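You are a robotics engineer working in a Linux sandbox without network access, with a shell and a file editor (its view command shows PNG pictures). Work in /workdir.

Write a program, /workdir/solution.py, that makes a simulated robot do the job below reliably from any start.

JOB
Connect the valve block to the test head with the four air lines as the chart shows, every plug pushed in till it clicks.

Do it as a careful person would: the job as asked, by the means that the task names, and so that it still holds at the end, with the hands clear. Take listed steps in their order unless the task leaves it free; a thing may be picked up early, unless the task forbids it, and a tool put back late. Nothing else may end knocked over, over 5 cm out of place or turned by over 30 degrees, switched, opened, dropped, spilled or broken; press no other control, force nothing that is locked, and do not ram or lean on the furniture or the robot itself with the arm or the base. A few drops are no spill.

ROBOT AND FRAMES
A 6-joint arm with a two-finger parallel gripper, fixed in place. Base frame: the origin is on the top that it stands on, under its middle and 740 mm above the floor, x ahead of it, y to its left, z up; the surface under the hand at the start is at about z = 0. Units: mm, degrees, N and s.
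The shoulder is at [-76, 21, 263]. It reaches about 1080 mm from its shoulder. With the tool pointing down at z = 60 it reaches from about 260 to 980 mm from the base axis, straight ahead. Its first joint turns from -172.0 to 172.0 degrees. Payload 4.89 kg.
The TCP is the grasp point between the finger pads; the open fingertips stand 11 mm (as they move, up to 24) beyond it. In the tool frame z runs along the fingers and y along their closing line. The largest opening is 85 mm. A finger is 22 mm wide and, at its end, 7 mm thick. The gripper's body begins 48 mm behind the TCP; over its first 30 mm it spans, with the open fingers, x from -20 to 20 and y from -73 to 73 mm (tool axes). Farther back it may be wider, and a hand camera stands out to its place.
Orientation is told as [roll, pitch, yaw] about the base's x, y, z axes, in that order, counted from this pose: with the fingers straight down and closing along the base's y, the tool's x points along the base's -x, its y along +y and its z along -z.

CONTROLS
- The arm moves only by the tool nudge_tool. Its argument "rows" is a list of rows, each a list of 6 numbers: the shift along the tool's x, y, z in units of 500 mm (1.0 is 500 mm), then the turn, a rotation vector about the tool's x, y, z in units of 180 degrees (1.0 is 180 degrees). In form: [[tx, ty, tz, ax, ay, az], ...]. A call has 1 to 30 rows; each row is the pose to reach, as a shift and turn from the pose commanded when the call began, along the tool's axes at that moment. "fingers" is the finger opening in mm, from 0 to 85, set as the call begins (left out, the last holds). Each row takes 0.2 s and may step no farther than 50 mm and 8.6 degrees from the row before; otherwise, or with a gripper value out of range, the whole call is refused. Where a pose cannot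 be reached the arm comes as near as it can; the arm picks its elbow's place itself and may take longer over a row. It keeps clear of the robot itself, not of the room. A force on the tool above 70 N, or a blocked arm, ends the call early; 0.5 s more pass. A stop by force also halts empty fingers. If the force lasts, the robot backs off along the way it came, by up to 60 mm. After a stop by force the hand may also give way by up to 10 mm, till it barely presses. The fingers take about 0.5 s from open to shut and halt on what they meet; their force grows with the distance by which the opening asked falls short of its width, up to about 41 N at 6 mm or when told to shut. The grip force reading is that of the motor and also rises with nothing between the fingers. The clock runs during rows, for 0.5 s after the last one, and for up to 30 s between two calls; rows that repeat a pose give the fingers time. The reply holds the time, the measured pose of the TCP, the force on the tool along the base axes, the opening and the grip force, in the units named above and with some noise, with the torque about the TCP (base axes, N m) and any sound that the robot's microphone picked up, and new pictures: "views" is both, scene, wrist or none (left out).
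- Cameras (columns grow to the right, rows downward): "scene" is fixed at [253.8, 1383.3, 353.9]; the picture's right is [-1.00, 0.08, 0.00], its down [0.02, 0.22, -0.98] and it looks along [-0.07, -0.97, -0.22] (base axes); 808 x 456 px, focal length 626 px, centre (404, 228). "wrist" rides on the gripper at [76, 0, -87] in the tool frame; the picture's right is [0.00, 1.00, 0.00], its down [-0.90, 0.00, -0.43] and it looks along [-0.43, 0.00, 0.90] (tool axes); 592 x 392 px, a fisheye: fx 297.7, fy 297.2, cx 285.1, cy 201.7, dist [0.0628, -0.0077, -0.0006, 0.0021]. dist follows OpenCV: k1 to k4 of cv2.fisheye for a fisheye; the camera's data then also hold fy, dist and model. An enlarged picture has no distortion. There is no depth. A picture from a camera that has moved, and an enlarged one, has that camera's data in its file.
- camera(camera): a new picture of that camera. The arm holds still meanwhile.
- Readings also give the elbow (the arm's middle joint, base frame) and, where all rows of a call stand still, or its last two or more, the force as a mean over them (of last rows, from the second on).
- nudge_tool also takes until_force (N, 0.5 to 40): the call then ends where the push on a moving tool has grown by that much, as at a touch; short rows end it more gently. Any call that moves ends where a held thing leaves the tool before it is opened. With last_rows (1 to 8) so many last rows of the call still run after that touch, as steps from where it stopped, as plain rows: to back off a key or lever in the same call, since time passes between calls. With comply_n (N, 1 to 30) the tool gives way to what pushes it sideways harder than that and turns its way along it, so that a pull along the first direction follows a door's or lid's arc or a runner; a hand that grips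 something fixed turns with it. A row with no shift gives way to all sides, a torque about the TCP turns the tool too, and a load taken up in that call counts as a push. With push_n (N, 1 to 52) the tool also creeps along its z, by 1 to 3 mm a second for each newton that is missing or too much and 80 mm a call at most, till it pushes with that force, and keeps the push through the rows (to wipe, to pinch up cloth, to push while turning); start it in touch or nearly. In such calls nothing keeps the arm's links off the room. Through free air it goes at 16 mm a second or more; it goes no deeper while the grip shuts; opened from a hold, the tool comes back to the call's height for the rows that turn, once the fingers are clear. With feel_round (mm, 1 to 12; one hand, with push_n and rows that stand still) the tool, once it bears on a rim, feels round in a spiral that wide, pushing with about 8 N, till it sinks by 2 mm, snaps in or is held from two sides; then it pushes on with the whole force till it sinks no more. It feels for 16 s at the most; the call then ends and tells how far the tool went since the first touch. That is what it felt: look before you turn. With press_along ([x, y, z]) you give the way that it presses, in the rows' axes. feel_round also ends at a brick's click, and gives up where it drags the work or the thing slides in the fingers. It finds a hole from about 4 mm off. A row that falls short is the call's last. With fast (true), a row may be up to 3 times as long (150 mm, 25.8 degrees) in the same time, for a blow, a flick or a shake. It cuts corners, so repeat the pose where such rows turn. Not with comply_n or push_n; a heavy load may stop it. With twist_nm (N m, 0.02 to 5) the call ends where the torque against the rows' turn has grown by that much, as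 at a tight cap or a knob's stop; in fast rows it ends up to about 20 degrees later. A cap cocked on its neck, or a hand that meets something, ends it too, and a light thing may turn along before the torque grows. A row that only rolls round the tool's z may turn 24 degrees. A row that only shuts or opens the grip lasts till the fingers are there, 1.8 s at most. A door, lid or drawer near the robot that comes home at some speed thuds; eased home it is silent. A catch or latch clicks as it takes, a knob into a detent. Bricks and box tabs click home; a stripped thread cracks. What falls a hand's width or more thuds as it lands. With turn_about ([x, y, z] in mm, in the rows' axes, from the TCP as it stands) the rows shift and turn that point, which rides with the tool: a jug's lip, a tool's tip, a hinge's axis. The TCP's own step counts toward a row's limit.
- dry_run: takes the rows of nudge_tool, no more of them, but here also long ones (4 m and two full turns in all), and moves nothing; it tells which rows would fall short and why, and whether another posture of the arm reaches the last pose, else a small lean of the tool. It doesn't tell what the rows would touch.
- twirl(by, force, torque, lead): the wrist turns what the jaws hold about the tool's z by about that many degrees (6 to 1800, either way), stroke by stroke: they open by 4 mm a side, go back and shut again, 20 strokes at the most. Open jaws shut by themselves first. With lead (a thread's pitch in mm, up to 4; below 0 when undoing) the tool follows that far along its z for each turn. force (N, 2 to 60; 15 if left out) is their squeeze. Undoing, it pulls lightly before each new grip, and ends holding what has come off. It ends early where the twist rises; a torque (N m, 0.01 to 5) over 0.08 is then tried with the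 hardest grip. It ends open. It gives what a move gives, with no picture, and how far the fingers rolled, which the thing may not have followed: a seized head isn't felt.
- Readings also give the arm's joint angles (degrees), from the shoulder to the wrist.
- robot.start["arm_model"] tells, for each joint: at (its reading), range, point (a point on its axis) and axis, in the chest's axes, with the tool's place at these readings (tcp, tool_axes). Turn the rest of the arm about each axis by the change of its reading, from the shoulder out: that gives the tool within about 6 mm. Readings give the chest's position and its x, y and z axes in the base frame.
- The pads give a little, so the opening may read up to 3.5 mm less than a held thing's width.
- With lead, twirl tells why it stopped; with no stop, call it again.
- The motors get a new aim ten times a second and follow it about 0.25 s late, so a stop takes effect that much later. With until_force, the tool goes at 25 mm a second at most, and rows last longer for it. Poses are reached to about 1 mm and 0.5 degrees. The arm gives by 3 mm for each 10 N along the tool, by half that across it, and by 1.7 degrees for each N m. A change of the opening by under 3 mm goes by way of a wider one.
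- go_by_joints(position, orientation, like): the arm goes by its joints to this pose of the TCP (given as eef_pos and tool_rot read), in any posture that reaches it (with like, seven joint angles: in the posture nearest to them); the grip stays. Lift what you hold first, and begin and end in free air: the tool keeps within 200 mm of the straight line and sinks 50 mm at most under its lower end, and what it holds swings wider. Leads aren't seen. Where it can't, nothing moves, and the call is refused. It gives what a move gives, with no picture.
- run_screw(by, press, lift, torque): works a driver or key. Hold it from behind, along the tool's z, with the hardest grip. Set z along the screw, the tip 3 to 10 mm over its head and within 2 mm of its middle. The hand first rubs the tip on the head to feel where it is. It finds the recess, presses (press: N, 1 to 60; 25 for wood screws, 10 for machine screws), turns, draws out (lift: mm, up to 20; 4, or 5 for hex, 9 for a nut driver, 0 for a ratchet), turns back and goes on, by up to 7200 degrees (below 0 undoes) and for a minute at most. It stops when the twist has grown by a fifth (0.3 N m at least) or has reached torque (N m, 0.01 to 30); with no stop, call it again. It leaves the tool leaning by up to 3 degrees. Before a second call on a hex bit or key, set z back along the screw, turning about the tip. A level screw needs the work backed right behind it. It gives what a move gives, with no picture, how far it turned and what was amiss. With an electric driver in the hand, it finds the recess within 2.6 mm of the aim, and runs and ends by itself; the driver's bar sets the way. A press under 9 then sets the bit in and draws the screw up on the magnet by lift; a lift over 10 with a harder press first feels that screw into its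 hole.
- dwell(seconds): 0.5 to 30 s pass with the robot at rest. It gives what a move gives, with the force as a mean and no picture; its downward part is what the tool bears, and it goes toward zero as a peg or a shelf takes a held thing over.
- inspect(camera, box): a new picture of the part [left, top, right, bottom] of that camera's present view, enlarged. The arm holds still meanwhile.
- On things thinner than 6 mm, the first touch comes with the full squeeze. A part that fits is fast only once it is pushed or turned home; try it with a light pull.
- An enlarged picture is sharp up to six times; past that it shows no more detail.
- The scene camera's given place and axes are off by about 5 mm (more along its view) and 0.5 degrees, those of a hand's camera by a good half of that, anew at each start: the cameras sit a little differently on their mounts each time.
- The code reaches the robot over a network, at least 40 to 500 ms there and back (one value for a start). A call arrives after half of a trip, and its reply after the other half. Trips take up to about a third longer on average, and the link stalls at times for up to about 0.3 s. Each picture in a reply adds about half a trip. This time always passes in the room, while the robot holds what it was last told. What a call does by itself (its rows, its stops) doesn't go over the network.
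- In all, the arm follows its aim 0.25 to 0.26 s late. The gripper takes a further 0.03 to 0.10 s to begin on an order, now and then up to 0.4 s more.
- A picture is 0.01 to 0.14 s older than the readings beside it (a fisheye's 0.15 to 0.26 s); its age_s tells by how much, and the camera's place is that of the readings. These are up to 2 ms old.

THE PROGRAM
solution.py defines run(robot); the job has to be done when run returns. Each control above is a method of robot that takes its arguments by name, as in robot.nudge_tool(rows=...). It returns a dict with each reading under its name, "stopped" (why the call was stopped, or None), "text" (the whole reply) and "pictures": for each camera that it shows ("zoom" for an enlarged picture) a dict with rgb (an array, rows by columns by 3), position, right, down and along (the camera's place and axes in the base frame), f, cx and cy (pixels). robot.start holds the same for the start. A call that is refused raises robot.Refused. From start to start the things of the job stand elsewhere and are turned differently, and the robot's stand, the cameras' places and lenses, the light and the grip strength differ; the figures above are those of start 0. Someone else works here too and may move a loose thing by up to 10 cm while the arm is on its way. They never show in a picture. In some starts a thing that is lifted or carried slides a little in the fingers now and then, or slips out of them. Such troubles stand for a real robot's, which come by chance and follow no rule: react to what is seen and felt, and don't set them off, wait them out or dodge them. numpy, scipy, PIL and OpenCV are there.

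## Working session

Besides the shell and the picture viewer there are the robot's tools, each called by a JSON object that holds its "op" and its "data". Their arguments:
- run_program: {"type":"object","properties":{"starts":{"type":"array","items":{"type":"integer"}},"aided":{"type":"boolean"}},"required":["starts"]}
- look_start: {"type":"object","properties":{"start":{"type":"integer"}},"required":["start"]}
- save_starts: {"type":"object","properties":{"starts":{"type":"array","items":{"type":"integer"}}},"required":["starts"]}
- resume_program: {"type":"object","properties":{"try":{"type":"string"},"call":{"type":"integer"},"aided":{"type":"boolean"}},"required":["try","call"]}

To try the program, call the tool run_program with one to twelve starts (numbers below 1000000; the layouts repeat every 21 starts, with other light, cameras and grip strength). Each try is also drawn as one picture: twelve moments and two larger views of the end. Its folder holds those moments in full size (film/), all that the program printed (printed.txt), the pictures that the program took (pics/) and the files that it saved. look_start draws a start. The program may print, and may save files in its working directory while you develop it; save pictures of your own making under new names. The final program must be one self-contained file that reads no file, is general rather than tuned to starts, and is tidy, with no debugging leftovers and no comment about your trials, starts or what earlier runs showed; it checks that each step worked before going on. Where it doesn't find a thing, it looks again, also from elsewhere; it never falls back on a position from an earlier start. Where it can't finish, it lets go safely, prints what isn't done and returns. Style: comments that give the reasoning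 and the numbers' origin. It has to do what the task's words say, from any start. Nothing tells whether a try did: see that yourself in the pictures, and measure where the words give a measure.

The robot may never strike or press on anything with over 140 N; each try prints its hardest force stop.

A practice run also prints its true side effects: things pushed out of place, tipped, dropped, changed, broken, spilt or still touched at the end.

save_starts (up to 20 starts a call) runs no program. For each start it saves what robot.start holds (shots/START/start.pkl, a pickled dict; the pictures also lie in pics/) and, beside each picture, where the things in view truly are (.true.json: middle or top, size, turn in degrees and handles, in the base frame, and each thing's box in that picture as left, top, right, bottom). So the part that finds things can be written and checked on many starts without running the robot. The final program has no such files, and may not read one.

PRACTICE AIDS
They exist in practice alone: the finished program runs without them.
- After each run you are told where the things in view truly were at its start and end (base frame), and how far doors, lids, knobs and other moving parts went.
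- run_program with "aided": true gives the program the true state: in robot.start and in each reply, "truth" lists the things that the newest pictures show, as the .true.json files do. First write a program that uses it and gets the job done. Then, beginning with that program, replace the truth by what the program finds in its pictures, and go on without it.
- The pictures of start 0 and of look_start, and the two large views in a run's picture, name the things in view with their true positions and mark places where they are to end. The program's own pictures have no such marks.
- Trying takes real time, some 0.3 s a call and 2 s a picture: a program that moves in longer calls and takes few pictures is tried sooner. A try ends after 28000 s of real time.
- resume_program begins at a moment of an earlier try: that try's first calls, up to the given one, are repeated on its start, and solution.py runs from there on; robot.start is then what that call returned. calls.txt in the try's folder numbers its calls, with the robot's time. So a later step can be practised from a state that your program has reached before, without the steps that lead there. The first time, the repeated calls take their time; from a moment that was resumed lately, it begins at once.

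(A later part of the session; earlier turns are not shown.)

```bash
cd /workdir; wc -l src/*.py; cat src/p1_base.py
```

```text
  376 src/p1_base.py
  140 src/p2_room.py
  211 src/p3_bench.py
  106 src/p4_chart.py
  303 src/p5_lines.py
  230 src/p6_grips.py
  215 src/p7_job.py
 1581 total
"""Connect a valve block to a test head with four air lines, as a chart shows.

The ports are found with the fixed camera and measured with the hand's camera,
the chart is read, and then one plug after the other is looked for, picked up,
measured in the fingers and pushed in till it clicks.  A plug that can't be
gripped where it lies is first brought into the open by its hose.

Units are mm, degrees and N.  Once the ports are known, all places are in the
bench frame: origin on the table under the leftmost port, x to the right along
the ports, y into the ports, z up.
"""
import dataclasses
import functools
import itertools

import cv2
import numpy as np
from scipy import ndimage
from scipy.optimize import least_squares, linear_sum_assignment
from scipy.sparse import coo_matrix
from scipy.sparse.csgraph import connected_components, dijkstra
from scipy.spatial import cKDTree
from scipy.spatial.transform import Rotation

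X, Y, Z = np.eye(3)
TOOL_DOWN = np.diag([-1.0, 1.0, -1.0])  # the tool's axes at orientation [0, 0, 0]


class Trouble(Exception):
    """A step that can't be done; the text says which."""


def unit(v):
    v = np.asarray(v, float)
    return v / np.maximum(np.linalg.norm(v, axis=-1, keepdims=True), 1e-9)


def norm(v):
    return np.linalg.norm(v, axis=-1)


def wrap(angle):
    return (angle + 180.0) % 360.0 - 180.0


def turn(axis, angle):
    return Rotation.from_rotvec(np.asarray(axis) * angle, degrees=True).as_matrix()


def turn_between(a, b):
    """The rotation vector (degrees, in a's axes) that takes orientation a to b."""
    return Rotation.from_matrix(a.T @ b).as_rotvec(degrees=True)


def direction(heading, pitch=0.0):
    h, p = np.radians(heading), np.radians(pitch)
    return np.array([np.cos(h) * np.cos(p), np.sin(h) * np.cos(p), np.sin(p)])


def heading_of(v):
    return np.degrees(np.arctan2(v[1], v[0]))


def pitch_of(v):
    return np.degrees(np.arctan2(v[2], np.hypot(v[0], v[1])))


def hand(heading, lean=0.0, roll=0.0):
    """Tool axes with the camera behind, looking toward `heading`; the fingers
    point `lean` degrees ahead of straight down."""
    angles = [heading, -lean, roll]
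    return Rotation.from_euler("ZYX", angles, degrees=True).as_matrix() @ TOOL_DOWN


def hand_angles(R):
    heading, lean, roll = Rotation.from_matrix(R @ TOOL_DOWN).as_euler("ZYX", degrees=True)
    return np.array([heading, -lean, roll])


def spaced(poses, step, angle):
    """The same path with no step longer than `step` mm or `angle` degrees."""
    path = [poses[0]]
    for k, (p1, R1) in enumerate(poses[1:], 2):
        p0, R0 = path[-1]
        w = turn_between(R0, R1)
        n = int(np.ceil(max(norm(p1 - p0) / step, norm(w) / angle) - 1e-3))
        n = max(n, int(k == len(poses) and len(path) == 1))
        path += [(p0 + (p1 - p0) * i / n, R0 @ turn(w, i / n)) for i in range(1, n + 1)]
    return path


# ---------------------------------------------------------------- pictures

class View:
    """A picture with its camera's place (pos) and axes (rows right, down, along)."""

    def __init__(self, picture):
        self.rgb = np.asarray(picture["rgb"])
        self.pos = np.array(picture["position"], float)
        self.axes = np.array([picture[k] for k in ("right", "down", "along")], float)
        self.f = np.array([picture["f"], picture.get("fy", picture["f"])], float)
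        self.centre = np.array([picture["cx"], picture["cy"]], float) - 0.5
        self.dist = picture["dist"] if picture.get("model") == "fisheye" else None
        self.size = np.array(self.rgb.shape[1::-1])
        self.hidden = np.zeros(self.rgb.shape[:2], bool)  # covered by the robot

    def moved(self, pos, axes):
        other = object.__new__(View)
        other.__dict__.update(self.__dict__, pos=pos, axes=axes)
        return other

    def corrected(self, error):
        """With the mounting error (shift, rotation vector; camera axes) taken out."""
        return self.moved(self.pos + error[:3] @ self.axes, turn(error[3:], 1).T @ self.axes)

    def in_frame(self, origin, axes):
        return self.moved((self.pos - origin) @ axes, self.axes @ axes)

    def _stretch(self, t):
        k, t2 = self.dist, t * t
        return 1 + t2 * (k[0] + t2 * (k[1] + t2 * (k[2] + t2 * k[3])))

    def project(self, points):
        q = (np.asarray(points, float) - self.pos) @ self.axes.T
        if self.dist is None:
            scale = 1 / np.maximum(q[..., 2], 1e-3)
        else:
            r = np.hypot(q[..., 0], q[..., 1]) + 1e-9
            t = np.arctan2(r, q[..., 2])
            scale = t * self._stretch(np.minimum(t, 1.4)) / r
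        return self.centre + self.f * q[..., :2] * scale[..., None]

    def rays(self, pixels):
        m = (np.asarray(pixels, float) - self.centre) / self.f
        if self.dist is None:
            return unit(np.concatenate([m, np.ones_like(m[..., :1])], -1)) @ self.axes
        r = norm(m)[..., None] + 1e-9
        t = r
        for _ in range(10):
            t = r / self._stretch(t)
        return np.concatenate([m / r * np.sin(t), np.cos(t)], -1) @ self.axes

    def on_plane(self, pixels, offset, normal=Z):
        d = self.rays(pixels)
        return self.pos + d * ((offset - self.pos @ normal) / (d @ normal))[..., None]

    def inside(self, pixels, margin=0):
        return np.all((pixels >= margin) & (pixels <= self.size - 1 - margin), -1)

    def pixel_size(self, points):
        """The width (mm) that one pixel covers at these points."""
        return norm(np.asarray(points) - self.pos) / self.f[0]

    def patch(self, middle, across, up, half, step):
        """The picture's content on a plane, squared up; also each pixel's offsets."""
        a, b = np.meshgrid(np.arange(-half[0], half[0] + 1e-6, step),
                           -np.arange(-half[1], half[1] + 1e-6, step))
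        uv = self.project(middle + a[..., None] * across + b[..., None] * up)
        uv = uv.astype(np.float32)
        image = cv2.remap(self.rgb, uv[..., 0], uv[..., 1], cv2.INTER_CUBIC)
        return image.astype(np.float32), a, b


def sample(image, pixels, order=1):
    coords = [pixels[..., 1].ravel(), pixels[..., 0].ravel()]
    values = ndimage.map_coordinates(image, coords, order=order, mode="nearest")
    return values.reshape(pixels.shape[:-1])


def crossing(origins, rays):
    """The point nearest to all the rays."""
    across = [np.eye(3) - np.outer(d, d) for d in rays]
    return np.linalg.lstsq(sum(across), sum(m @ o for m, o in zip(across, origins)), rcond=None)[0]


# ---------------------------------------------------------------- the arm

class Kinematics:
    """Joint angles for a tool pose, in closed form, from the robot's own arm model.

    It keeps to the posture that the arm starts in: elbow up, wrist outward.
    """

    def __init__(self, start):
        model = start["arm_model"]
        at = np.array(model["point"], float) + start["chest position"]
        axis = np.array(model["axis"], float)
        tcp = np.array(model["tcp"], float) + start["chest position"]

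        def flat(v):
            return norm(v - axis[1] * (v @ axis[1]))

        self.shoulder = np.array([at[0, 0], at[0, 1], at[1, 2]])
        self.upper, self.fore = flat(at[3] - at[1]), flat(at[4] - at[3])
        self.tool = (tcp - at[5]) @ axis[6]
        wrist = tcp - self.tool * axis[6]
        self.offset = (wrist - self.shoulder) @ axis[1]
        self.link = (at[5] - wrist) @ axis[5]
        self.limits = np.array(model["range"], float)

    def solve(self, p, R):
        """The seven joint readings and points along the wrist's housings, or None."""
        wrist = p - self.tool * R[:, 2]
        d = wrist - self.shoulder
        r = np.hypot(d[0], d[1])
        if r < self.offset + 30:
            return None
        q1 = np.arctan2(d[1], d[0]) - np.arcsin(self.offset / r)
        out = np.array([np.cos(q1), np.sin(q1), 0.0])
        left = np.array([-out[1], out[0], 0.0])
        link = unit(np.cross(left, R[:, 2]))
        d = d + self.link * link
        span = np.hypot(d @ out, d[2])
        bend = (span ** 2 - self.upper ** 2 - self.fore ** 2) / (2 * self.upper * self.fore)
        if abs(bend) > 1:
            return None
        q4 = np.arccos(bend)
        q2 = np.arctan2(d @ out, d[2]) - np.arctan2(self.fore * np.sin(q4), self.upper + self.fore * bend)
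        q5 = q2 + q4 - np.arctan2(link[2], -link @ out)
        q6 = np.arccos(np.clip(R[:, 2] @ left, -1, 1))
        q7 = np.arctan2(np.cross(link, R[:, 0]) @ R[:, 2], link @ R[:, 0])
        q = np.degrees([q1, q2, 0.0, q4, q5, q6, q7])
        middle = self.limits.mean(1)
        joint = wrist + self.link * link
        elbow = self.shoulder + self.upper * (np.sin(q2) * out + np.cos(q2) * Z)
        end = joint - self.offset * left
        points = [wrist, joint, joint - 0.5 * self.offset * left, end, 0.7 * end + 0.3 * elbow]
        return middle + wrap(q - middle), np.array(points)


class Arm:
    """The robot, with poses and pictures told in the working frame."""

    def __init__(self, robot):
        self.robot = robot
        self.kinematics = Kinematics(robot.start)
        self.origin, self.axes = np.zeros(3), np.eye(3)
        self.camera_error = np.zeros(6)
        self.heard = []
        self.take(robot.start)
        self.picture = robot.start["pictures"]["wrist"]
        self.mount = View(self.picture).in_frame(self.p, self.R)  # the hand's camera in the tool's axes

    def take(self, reply):
        self.reply = reply
        base = Rotation.from_euler("xyz", reply["tool_rot"], degrees=True).as_matrix()
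        self.p = (np.array(reply["eef_pos"]) - self.origin) @ self.axes
        self.R = self.axes.T @ base @ TOOL_DOWN
        self.force = np.array(reply.get("mean force", reply["ft_force"])) @ self.axes
        self.gap = reply["finger_gap"]
        self.joints = np.array(reply["joint angles"])
        self.stopped = reply["stopped"] or next((key for key in reply if "out of reach" in key), None)
        if reply.get("heard"):
            self.heard.append(str(reply["heard"]))

    @property
    def pose(self):
        return self.p, self.R

    def set_frame(self, origin, axes):
        self.origin, self.axes = origin, axes
        self.take(dict(self.reply, heard=None))

    def to_base(self, p):
        return self.origin + np.asarray(p) @ self.axes.T

    def from_base(self, p):
        return (np.asarray(p) - self.origin) @ self.axes

    def solve(self, p, R):
        """Joint angles and wrist points of a pose that is clear of all joint stops."""
        found = self.kinematics.solve(self.to_base(p), self.axes @ R)
        if found is None:
            return None
        q, points = found
        # Margins: the model is good to about a degree; a straight elbow or
        # wrist makes the tool's motion jerky.
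        margin = np.array([5, 5, 0, 6, 4, 5, 4])
        low, high = self.kinematics.limits.T
        if np.any(q < low + margin) or np.any(q > high - margin) or q[3] < 18 or not 20 < abs(q[5]) < 160:
            return None
        if q[3] > np.interp(q[4], (50, 90, 110), (128, 146, 158)):  # the hand would meet the upper arm
            return None
        return q, self.from_base(points)

    def joints_allow(self, poses):
        """Whether all poses are in reach without a joint running over its stop."""
        last = None
        for pose in poses:
            found = self.solve(*pose)
            if found is None or (last is not None and np.abs(found[0] - last).max() > 90):
                return False
            last = found[0]
        return True

    def robot_allows(self, poses):
        """The robot's own check, which also knows where the arm would meet itself."""
        picks = np.unique(np.linspace(0, len(poses) - 1, 30).round().astype(int))
        reply = self.robot.dry_run(rows=self.rows([poses[k] for k in picks]))
        return "would fall short" not in reply["text"]

    def rows(self, poses):
        return np.array([[*((p - self.p) @ self.R / 500), *(turn_between(self.R, R) / 180)]
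                         for p, R in poses]).tolist()

    def follow(self, poses, step=45.0, angle=8.0, hold=0, views="none", **options):
        """Go through the poses; False if the robot ended the motion early.  The rows are
        reckoned from the measured pose, so each call makes good what the last one missed."""
        path = spaced([self.pose, *poses], step, angle)[1:]
        path += path[-1:] * hold
        while path:
            # A call starts from the pose reached, which may be a little off the path.
            path = spaced([self.pose, path[0]], 49.0, 8.5)[1:] + path[1:]
            part, path = path[:30], path[30:]
            self.take(self.robot.nudge_tool(rows=self.rows(part), views="none" if path else views, **options))
            if self.stopped:
                return False
        return True

    def go(self, p=None, R=None, **options):
        return self.follow([(self.p if p is None else p, self.R if R is None else R)], **options)

    def route(self, start, end, height, bulge=0.0, spin=None):
        """Poses from start to end by way of this height, round the robot's base.  The
        hand turns by `spin`, or else the way that keeps the last joint off its stop."""
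        (p0, R0), (p1, R1) = start, end
        axis = self.from_base(self.kinematics.shoulder) * (1, 1, 0)
        a0 = hand_angles(R0)
        change = wrap(hand_angles(R1) - a0)
        ends = [self.kinematics.solve(self.to_base(p), self.axes @ R) for p, R in (start, end)]
        if spin is None and all(e is not None for e in ends):
            dq = ends[1][0] - ends[0][0]
            spin = dq[0] - dq[6]
        change[0] += 360 * np.round(((spin or 0) - change[0]) / 360)
        r0, r1 = norm((p0 - axis)[:2]), norm((p1 - axis)[:2])
        b0, swing = heading_of(p0 - axis), wrap(heading_of(p1 - axis) - heading_of(p0 - axis))
        z0, z1 = max(p0[2], height), max(p1[2], height)
        n = int(max((norm(p1 - p0) + 2 * bulge) / 40, norm(change) / 7.5)) + 1
        across = [(axis + (r0 + (r1 - r0) * t + bulge * np.sin(np.pi * t)) * direction(b0 + swing * t)
                   + (z0 + (z1 - z0) * t) * Z, hand(*(a0 + change * t))) for t in np.linspace(0, 1, n + 1)]
        return spaced([start, *across, end], 45.0, 8.0)

    def camera_pose(self, place, heading, lean):
        """The tool pose that puts the hand's camera at this place."""
        R = hand(heading, lean)
        return np.asarray(place, float) - R @ self.mount.pos, R

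    def raw_view(self, picture):
        """A fresh picture of the hand's camera in the base frame.  The camera's place is
        taken from the tool's, as its own reading is off from that by a mm or two."""
        view = View(picture)
        return view.moved(self.to_base(self.p + self.R @ self.mount.pos), view.axes)

    def rectified(self, view):
        """A raw view in the working frame, without the camera's mounting error."""
        return view.corrected(self.camera_error).in_frame(self.origin, self.axes)

    def view(self, picture):
        return self.rectified(self.raw_view(picture))

    def look(self, poses=(), **options):
        """Go through the poses and take a picture.  The fisheye's pictures are up to
        0.26 s old and the arm settles late, hence two rows at rest."""
        if not self.follow(list(poses) or [self.pose], hold=2, views="wrist", **options):
            self.go(hold=2, views="wrist")
        self.picture = self.reply["pictures"]["wrist"]
        return self.view(self.picture)

    def zoom(self, camera, picture, pixels, margin, least):
        """An enlarged picture of the part of `picture` that holds these pixels."""
        size = np.array(picture["rgb"].shape[1::-1])
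        low, high = pixels.min(0) - margin, pixels.max(0) + margin
        half = np.minimum(np.maximum(high - low, least), size) / 2
        middle = np.clip((low + high) / 2, half, size - half)
        box = [int(round(v)) for v in (*(middle - half), *(middle + half))]
        return self.robot.inspect(camera=camera, box=box)["pictures"]["zoom"]
```

```bash
cd /workdir; cat src/p2*.py; cat src/p3*.py
```

```text
# ---------------------------------------------------------------- keeping clear

# The fixed hardware as boxes (x, y and z from .. to), measured from pictures.
BLOCKS = np.array([
    [-42, 162, -2, 60, 0, 6], [188, 392, -2, 60, 0, 6],            # foot plates
    [-22, 142, 0, 55, 0, 76], [-60, -22, 18, 38, 32, 50],          # valve block, silencer
    [-15, 135, 13, 58, 76, 99], [-15, 135, 31, 58, 99, 116],       # valves with their buttons, coils
    [208, 375, 0, 58, 0, 76], [224, 358, 7, 53, 76, 94],           # head block, plates
    [266, 316, 8, 52, 94, 138], [247, 348, 4, 56, 136, 161],       # swivel, arm
    [346, 422, 10, 52, 132, 164], [279, 305, 17, 44, 161, 177]], float)  # jaws, knob
# The robot's own stand, in its base frame: plate, foot, first joint, post.
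STAND = np.array([[-140, 145, -210, 110, 65, 100], [-100, 110, -150, 80, 0, 65],
                  [-20, 140, -80, 80, 100, 330], [-135, -65, -190, -120, 0, 1500]], float)
TABLE_FRONT, TABLE_LEFT = -258.0, -430.0
TABLE = np.array([[TABLE_LEFT - 20, 1000, TABLE_FRONT - 4, 500, -90, 0]])  # with its apron
WRIST_RADIUS = 52.0
TIP, HALF_PAD = 24.0, 11.0  # the shut fingers' reach beyond the TCP, and half their width


def box_distance(points, boxes):
    """Each point's distance from the nearest box; below 0 inside one."""
    sides, p = boxes.T[:, :, None].astype(np.float32), points.reshape(-1, 3).T[:, None].astype(np.float32, order="C")
    out = np.maximum(sides[::2] - p, p - sides[1::2])
    d = np.sqrt((np.maximum(out, 0) ** 2).sum(0)) + np.minimum(out.max(0), 0)
    return d.min(0).reshape(points.shape[:-1])


def hand_boxes(gap):
    """The hand in its own axes, at this opening; the first four are the fingers."""
    g = gap / 2
    tip = np.interp(gap, [0, 14, 30, 60, 85], [24, 24, 23.2, 19, 12])
    return np.array([
        [-11, 11, g, g + 7, tip - 7, tip], [-11, 11, -g - 7, -g, tip - 7, tip],
        [-11, 11, g, g + 14.5, -22, tip - 7], [-11, 11, -g - 14.5, -g, -22, tip - 7],
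        [-15, 15, -g - 33, g + 33, -35, -22], [-18, 18, -g / 2 - 49, g / 2 + 49, -52, -35],  # linkage
        [-20, 20, -g / 5 - 65, g / 5 + 65, -78, -52],
        [-32, 32, -45, 45, -100, -78], [-38, 38, -38, 38, -200, -100],         # body
        [-56, -30, -18, 18, -129, -84], [30, 100, -13, 13, -123, -85]], float)  # socket, camera


@functools.lru_cache(None)
def hand_points(gap):
    """Points along the edges of the hand's boxes."""
    points = []
    for box in hand_boxes(gap):
        ticks = [np.linspace(a, b, int((b - a) / 18) + 2) for a, b in box.reshape(3, 2)]
        grid = np.stack(np.meshgrid(*ticks), -1).reshape(-1, 3)
        points.append(grid[((grid == box[::2]) | (grid == box[1::2])).sum(1) >= 2])
    return np.concatenate(points)


class Room:
    """What the arm has to keep clear of, and ways round it."""

    def __init__(self, arm):
        self.arm = arm
        self.chart = None  # (origin, axes, box), once it is found
        self.lines = {}  # for each colour balls (x, y, z, radius) along the line, as last seen
        self.margin = 50.0  # until the blocks are measured from near by

    def distance(self, points):
        """From the fixed things, the table apart."""
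        d = np.minimum(box_distance(points, BLOCKS), box_distance(self.arm.to_base(points), STAND))
        if self.chart is not None:
            origin, axes, box = self.chart
            d = np.minimum(d, box_distance((points - origin) @ axes, box))
        return d

    def clearance(self, p, R, gap):
        """The least distance of hand and wrist from the fixed things; -inf out of reach."""
        found = self.arm.solve(p, R)
        if found is None:
            return -np.inf
        wrist = np.minimum(self.distance(found[1]), found[1][:, 2]) - WRIST_RADIUS
        return min(self.distance(p + hand_points(round(gap)) @ R.T).min(), wrist.min())

    def balls(self, but=None):
        return np.concatenate([np.zeros((0, 4))] + [b for colour, b in self.lines.items() if colour != but])

    def passable(self, path, gap, carrying=None):
        """Whether the hand keeps its margin from everything along the path, or near
        the path's ends at least as far as it is there.  `carrying` is the colour of a
        line in the hand and points on it, in the hand's axes."""
        if not self.arm.joints_allow(path[1:]):
            return False
        colour, load = carrying or (None, None)
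        balls = self.balls(but=colour)

        def room_at(p, R):
            near = balls[norm(balls[:, :3] - p) < 200]
            d = np.min(box_distance((near[:, :3] - p) @ R, hand_boxes(gap)) - near[:, 3],
                       initial=self.clearance(p, R, gap))
            return d if load is None else min(d, self.distance(p + load @ R.T).min())

        path = spaced(path, 20.0, 8.0)
        ends = [(p, room_at(p, R) - 2) for p, R in (path[0], path[-1])]
        for p, R in path[1:]:
            needed = min([self.margin] + [d + 0.1 * max(norm(p - end) - 40, 0) for end, d in ends if d > -np.inf])
            if room_at(p, R) < needed:
                return False
        return True

    def ways(self, start, end, gap, spin=None, carrying=None):
        """Clear paths between two poses, the lowest and most direct first."""
        lowest = min(start[0][2], end[0][2])
        for bulge, height in itertools.product((0, 90, 180), [0] + [h for h in (125, 170, 230, 320) if h > lowest]):
            path = self.arm.route(start, end, height, bulge, spin)
            if self.passable(path, gap, carrying):
                yield path[1:]

    def way_to(self, pose, gap):
        """A clear path of the empty hand from where it is to this pose, or None."""
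        if self.clearance(*pose, gap) < 3:
            return None
        for path in itertools.islice(self.ways(self.arm.pose, pose, max(gap, self.arm.gap)), 6):
            if self.arm.robot_allows(path):
                return path
        return None

    def look_from(self, places, target, headings, gap=85):
        """Take a picture of `target` from the first of these camera places that the
        hand can get to; None if there is none."""
        for place, heading in itertools.product(places, headings):
            way = np.asarray(target, float) - place
            # The fingers cover the picture from 10 degrees beyond its middle, which is
            # itself 25 degrees beyond their direction: aim the fingers 20 degrees short.
            lean = np.degrees(np.arctan2(way @ direction(heading), -way[2])) - 20
            pose = self.arm.camera_pose(place, heading, lean)
            path = self.way_to(pose, gap) if self.clearance(*pose, gap) > self.margin else None
            if path is not None:
                return self.arm.look(path, fingers=gap)
        return None

    def around(self, place, reach=160):
        """This camera place, and then others near it for when it is out of reach."""
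        out = unit((place - self.arm.from_base(self.arm.kinematics.shoulder)) * (1, 1, 0))
        shifts = [a * out + b * Z for a in (0, 0.3, -0.3, 0.6, -0.6, 1, -1) for b in (0, -0.3, -0.6)]
        return [place + reach * s for s in sorted(shifts, key=norm)]


# ---------------------------------------------------------------- the ports

# The hardware, measured from pictures: two blocks side by side, each with four
# ports 40 mm apart and 40 mm above the table; a port is a blue ring.
PORT_X = np.array([0, 40, 80, 120, 230, 270, 310, 350], float)
PORT_Z = 40.0
PORTS = np.array([[x, 0, PORT_Z] for x in PORT_X])
RING_RADIUS, BORE_RADIUS = 7.7, 4.3
COLOURS = ("red", "yellow", "green", "blue")


def balanced(rgb):
    """The picture with its cast taken out: most of any view is grey bench or wall."""
    image = rgb.astype(np.float32)
    flat = image[::4, ::4].reshape(-1, 3) + 1
    light = flat.sum(1)
    flat = flat[(light > 0.6 * np.percentile(light, 80)) & (flat.max(1) < 250)]
    if len(flat) < 50:
        return image
    cast = np.median(flat / flat.mean(1, keepdims=True), 0)
    return image / np.clip(cast, 0.75, 1.3).astype(np.float32)


def colourfulness(image):
    """For each line colour, how strongly each pixel has it: 0 grey, about 0.5 pure."""
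    r, g, b = np.moveaxis(image, -1, 0)
    light = image.max(-1) + 25  # keeps the grain of dark parts from counting
    return {"red": (r - g - 1.0 * np.abs(g - b)) / light,
            "yellow": (np.minimum(g - b, 2.0 * (g - b) - (r - g)) - 2.0 * np.maximum(g - r, 0)) / light,
            "green": np.minimum(g - r, 2.0 * (g - b)) / light,
            "blue": np.minimum(b - r, 2.0 * (b - g)) / light}


def blue_rings(view):
    """Pixels at the middles of blue rings with a dark hole."""
    blue = colourfulness(balanced(view.rgb))["blue"]
    grey = view.rgb.mean(2)
    found = []
    for level in (0.18, 0.28, 0.38):
        labels, _ = ndimage.label(blue > level, np.ones((3, 3)))
        for k, box in enumerate(ndimage.find_objects(labels)):
            ring = labels[box] == k + 1
            disc = ndimage.binary_fill_holes(ring)
            hole = disc & ~ring
            if hole.sum() < 3 or not 0.04 < hole.sum() / disc.sum() < 0.6 or disc.mean() < 0.5:
                continue
            corner = np.array([box[1].start, box[0].start])
            middle, inner = (np.argwhere(m).mean(0)[::-1] for m in (disc, hole))
            centred = norm(middle - inner) < 0.15 * np.sqrt(disc.sum())
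            dark = grey[box][hole].min() < np.median(grey[box][ring])
            if centred and dark and all(norm(corner + middle - f) > 4 for f in found):
                found.append(corner + middle)
    return np.array(found).reshape(-1, 2)


def port_places(bench):
    """The eight ports for bench = (x, y, z of the first port, heading of the row)."""
    return bench[:3] + PORT_X[:, None] * direction(bench[3])


def match_ports(view, rings):
    """The bench whose row of ports explains most of the rings, or None."""
    rings = rings[view.rays(rings)[:, 2] < -0.05]
    points = view.on_plane(rings, PORT_Z)
    best = (0, 0, None)
    for a, b in itertools.permutations(range(len(rings)), 2):
        along = points[b] - points[a]
        if np.cross(along, points[a] - view.pos)[2] <= 0:  # ports are seen from the front
            continue
        for i, j in itertools.combinations(range(8), 2):
            scale = norm(along) / (PORT_X[j] - PORT_X[i])
            if j - i < 3 or not 0.88 < scale < 1.12:
                continue
            places = points[a] + (PORT_X - PORT_X[i])[:, None] * unit(along) * scale
            miss = norm(view.project(places)[:, None] - rings) * view.pixel_size(places)[:, None]
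            hit = miss.min(1) < 3.0
            if (hit.sum(), -miss.min(1)[hit].sum()) > best[:2]:
                guess = np.array([*places[0], heading_of(along)])
                best = (hit.sum(), -miss.min(1)[hit].sum(), (guess, hit, rings[miss.argmin(1)]))
    if best[0] < 6:
        return None
    guess, hit, seen = best[2]

    def misfit(bench):
        pixels = (view.project(port_places(bench)) - seen)[hit]
        return np.append(pixels.ravel(), (bench[2] - PORT_Z) / 20)

    return least_squares(misfit, guess).x


def find_bench(arm):
    """The row of ports to about 2 cm, from enlarged parts of the fixed camera's view."""
    picture = arm.robot.start["pictures"]["scene"]
    size = np.array(picture["rgb"].shape[1::-1])
    tiles = sorted(itertools.product(np.linspace(0.2, 0.8, 5), repeat=2),
                   key=lambda t: norm(np.array(t) - (0.5, 0.55)))
    for tile in tiles:
        view = View(arm.zoom("scene", picture, size * np.array([tile]), 0, 0.38 * size))
        bench = match_ports(view, blue_rings(view))
        if bench is not None:
            return bench
    return None


def ring_near(view, place, along, reach=4.0):
    """The pixel at the middle of the port ring within `reach` of `place`, or None."""
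    step, half = 0.25, RING_RADIUS + 2.5
    corners = place + (half + reach) * np.array([along + Z, along - Z, Z - along, -along - Z])
    if not view.inside(view.project(corners)).all():
        return None
    image, _, _ = view.patch(place, along, Z, (half + reach,) * 2, step)
    blue = image[..., 2] - image[..., 0]
    grid = np.arange(-half, half + 1e-6, step)
    r = np.hypot(*np.meshgrid(grid, grid))
    model = ((r > BORE_RADIUS) & (r < RING_RADIUS)).astype(np.float32)
    model = cv2.GaussianBlur(model, (0, 0), max(0.9 * view.pixel_size(place), 0.4) / step)
    fit = cv2.matchTemplate(blue, model, cv2.TM_CCOEFF_NORMED)
    j, i = np.unravel_index(fit.argmax(), fit.shape)
    if fit[j, i] < 0.8 or min(i, j) == 0 or max(i, j) == len(fit) - 1:
        return None

    def peak(a, b, c):
        return 0.5 * (a - c) / (a - 2 * b + c)

    right = (i + peak(*fit[j, i - 1:i + 2])) * step - reach
    down = (j + peak(*fit[j - 1:j + 2, i])) * step - reach
    return view.project(place + right * along - down * Z)


def between_fingers(mount, views):
    """The pixel midway between the open fingers, where their outlines mirror each other.
    They are the only thing that is dark in all the views."""
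    step, reach = 0.25, 48
    light = np.max([view.moved(mount.pos, mount.axes).patch(HALF_PAD * X, Y, Z, (70, 16), step)[0].mean(2)
                    for view in views], 0)
    dark = np.clip(2.8 - 4 * light / np.percentile(light, 80), 0, 1).astype(np.float32)
    fit = cv2.matchTemplate(dark, dark[:, ::-1][:, reach:-reach].copy(), cv2.TM_CCOEFF_NORMED)[0]
    return mount.project(HALF_PAD * X + (fit.argmax() - reach) * step / 2 * Y) if fit.max() > 0.8 else None


def fit_bench(bench, views, mount, middle):
    """The bench and the hand camera's mounting error that best explain the rings in these
    views and the pixel `middle` between the fingers; also each ring's misfit in mm."""
    x = np.concatenate([bench, np.zeros(6)])
    for reach in (8.0, 3.0):
        seen = []
        for view in views:
            for k, place in enumerate(port_places(x[:4])):
                pixel = ring_near(view.corrected(x[4:]), place, direction(x[3]), reach)
                if pixel is not None:
                    seen.append((view, k, pixel, view.pixel_size(place)))
        if len(seen) < 4:
            raise Trouble("the hand's camera doesn't see the ports")

        def misfit(x):
            places = port_places(x[:4])
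            off = [(v.corrected(x[4:]).project(places[k]) - pixel) * size for v, k, pixel, size in seen]
            aside = 0 if middle is None else (mount.corrected(x[4:]).project(HALF_PAD * X) - middle)[0]
            # A ring is good to 0.2 mm; the mount is off by about 3 mm and 0.3 degrees.
            return np.concatenate(off + [0.2 * x[4:7] / 3.0, 0.2 * x[7:] / 0.3, [x[2] - PORT_Z, 0.5 * aside]])

        fit = least_squares(misfit, x, loss="soft_l1", f_scale=0.3)
        x = fit.x
    return x[:4], x[4:], norm(fit.fun[:-8].reshape(-1, 2))


def use_bench(arm, bench):
    arm.set_frame(bench[:3] * (1, 1, 0), turn(Z, bench[3]))


def measure_bench(arm, room, bench):
    """Set up the bench frame; return close views of the ports' labels.

    The ports are seen from several sides, which also shows how the hand's camera
    sits on its mount."""
    use_bench(arm, bench)
    middle = np.array([175, 0, PORT_Z])
    for place in ((175, -340, 290), (175, -300, 380), (100, -380, 250)):
        view = room.look_from(room.around(np.array(place)), middle, (90, 70, 110))
        if view is None:
            continue
        ends = view.project([(-70, -30, 0), (420, -30, 0), (-70, 30, 80), (420, 30, 80)])
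        close = arm.raw_view(arm.zoom("wrist", arm.picture, ends, 0, 100))
        bench = match_ports(close, blue_rings(close))
        if bench is not None:
            break
    else:
        raise Trouble("the hand's camera doesn't find the ports")
    use_bench(arm, bench)
    room.margin = 25.0
    views, labels = [arm.raw_view(arm.picture)], []
    for place, heading, labelled in (
            ((330, -230, 210), 125, None), ((290, -210, 180), 90, 290), ((190, -130, 270), 90, None),
            ((60, -210, 180), 90, 60), ((20, -230, 210), 60, None),
            ((230, -280, 200), 90, 290), ((120, -280, 200), 90, 60)):
        view = room.look_from(room.around(np.array(place), 80), middle, (heading, heading - 15, heading + 15))
        if view is None:
            continue
        views.append(arm.raw_view(arm.picture))
        if labelled is not None:
            block = view.project([(labelled - 90, 0, 25), (labelled + 90, 0, 80)])
            labels.append(arm.raw_view(arm.zoom("wrist", arm.picture, block, 0, 50)))
        if len(views) >= 6 and len(labels) >= 2:
            bench, error, misses = fit_bench(bench, views + labels, arm.mount, between_fingers(arm.mount, views))
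            if (misses < 0.6).sum() >= 24:
                use_bench(arm, bench)
                arm.camera_error, room.margin = error, 15.0
                return [arm.rectified(view) for view in labels]
    raise Trouble("the pictures of the ports don't agree")
```

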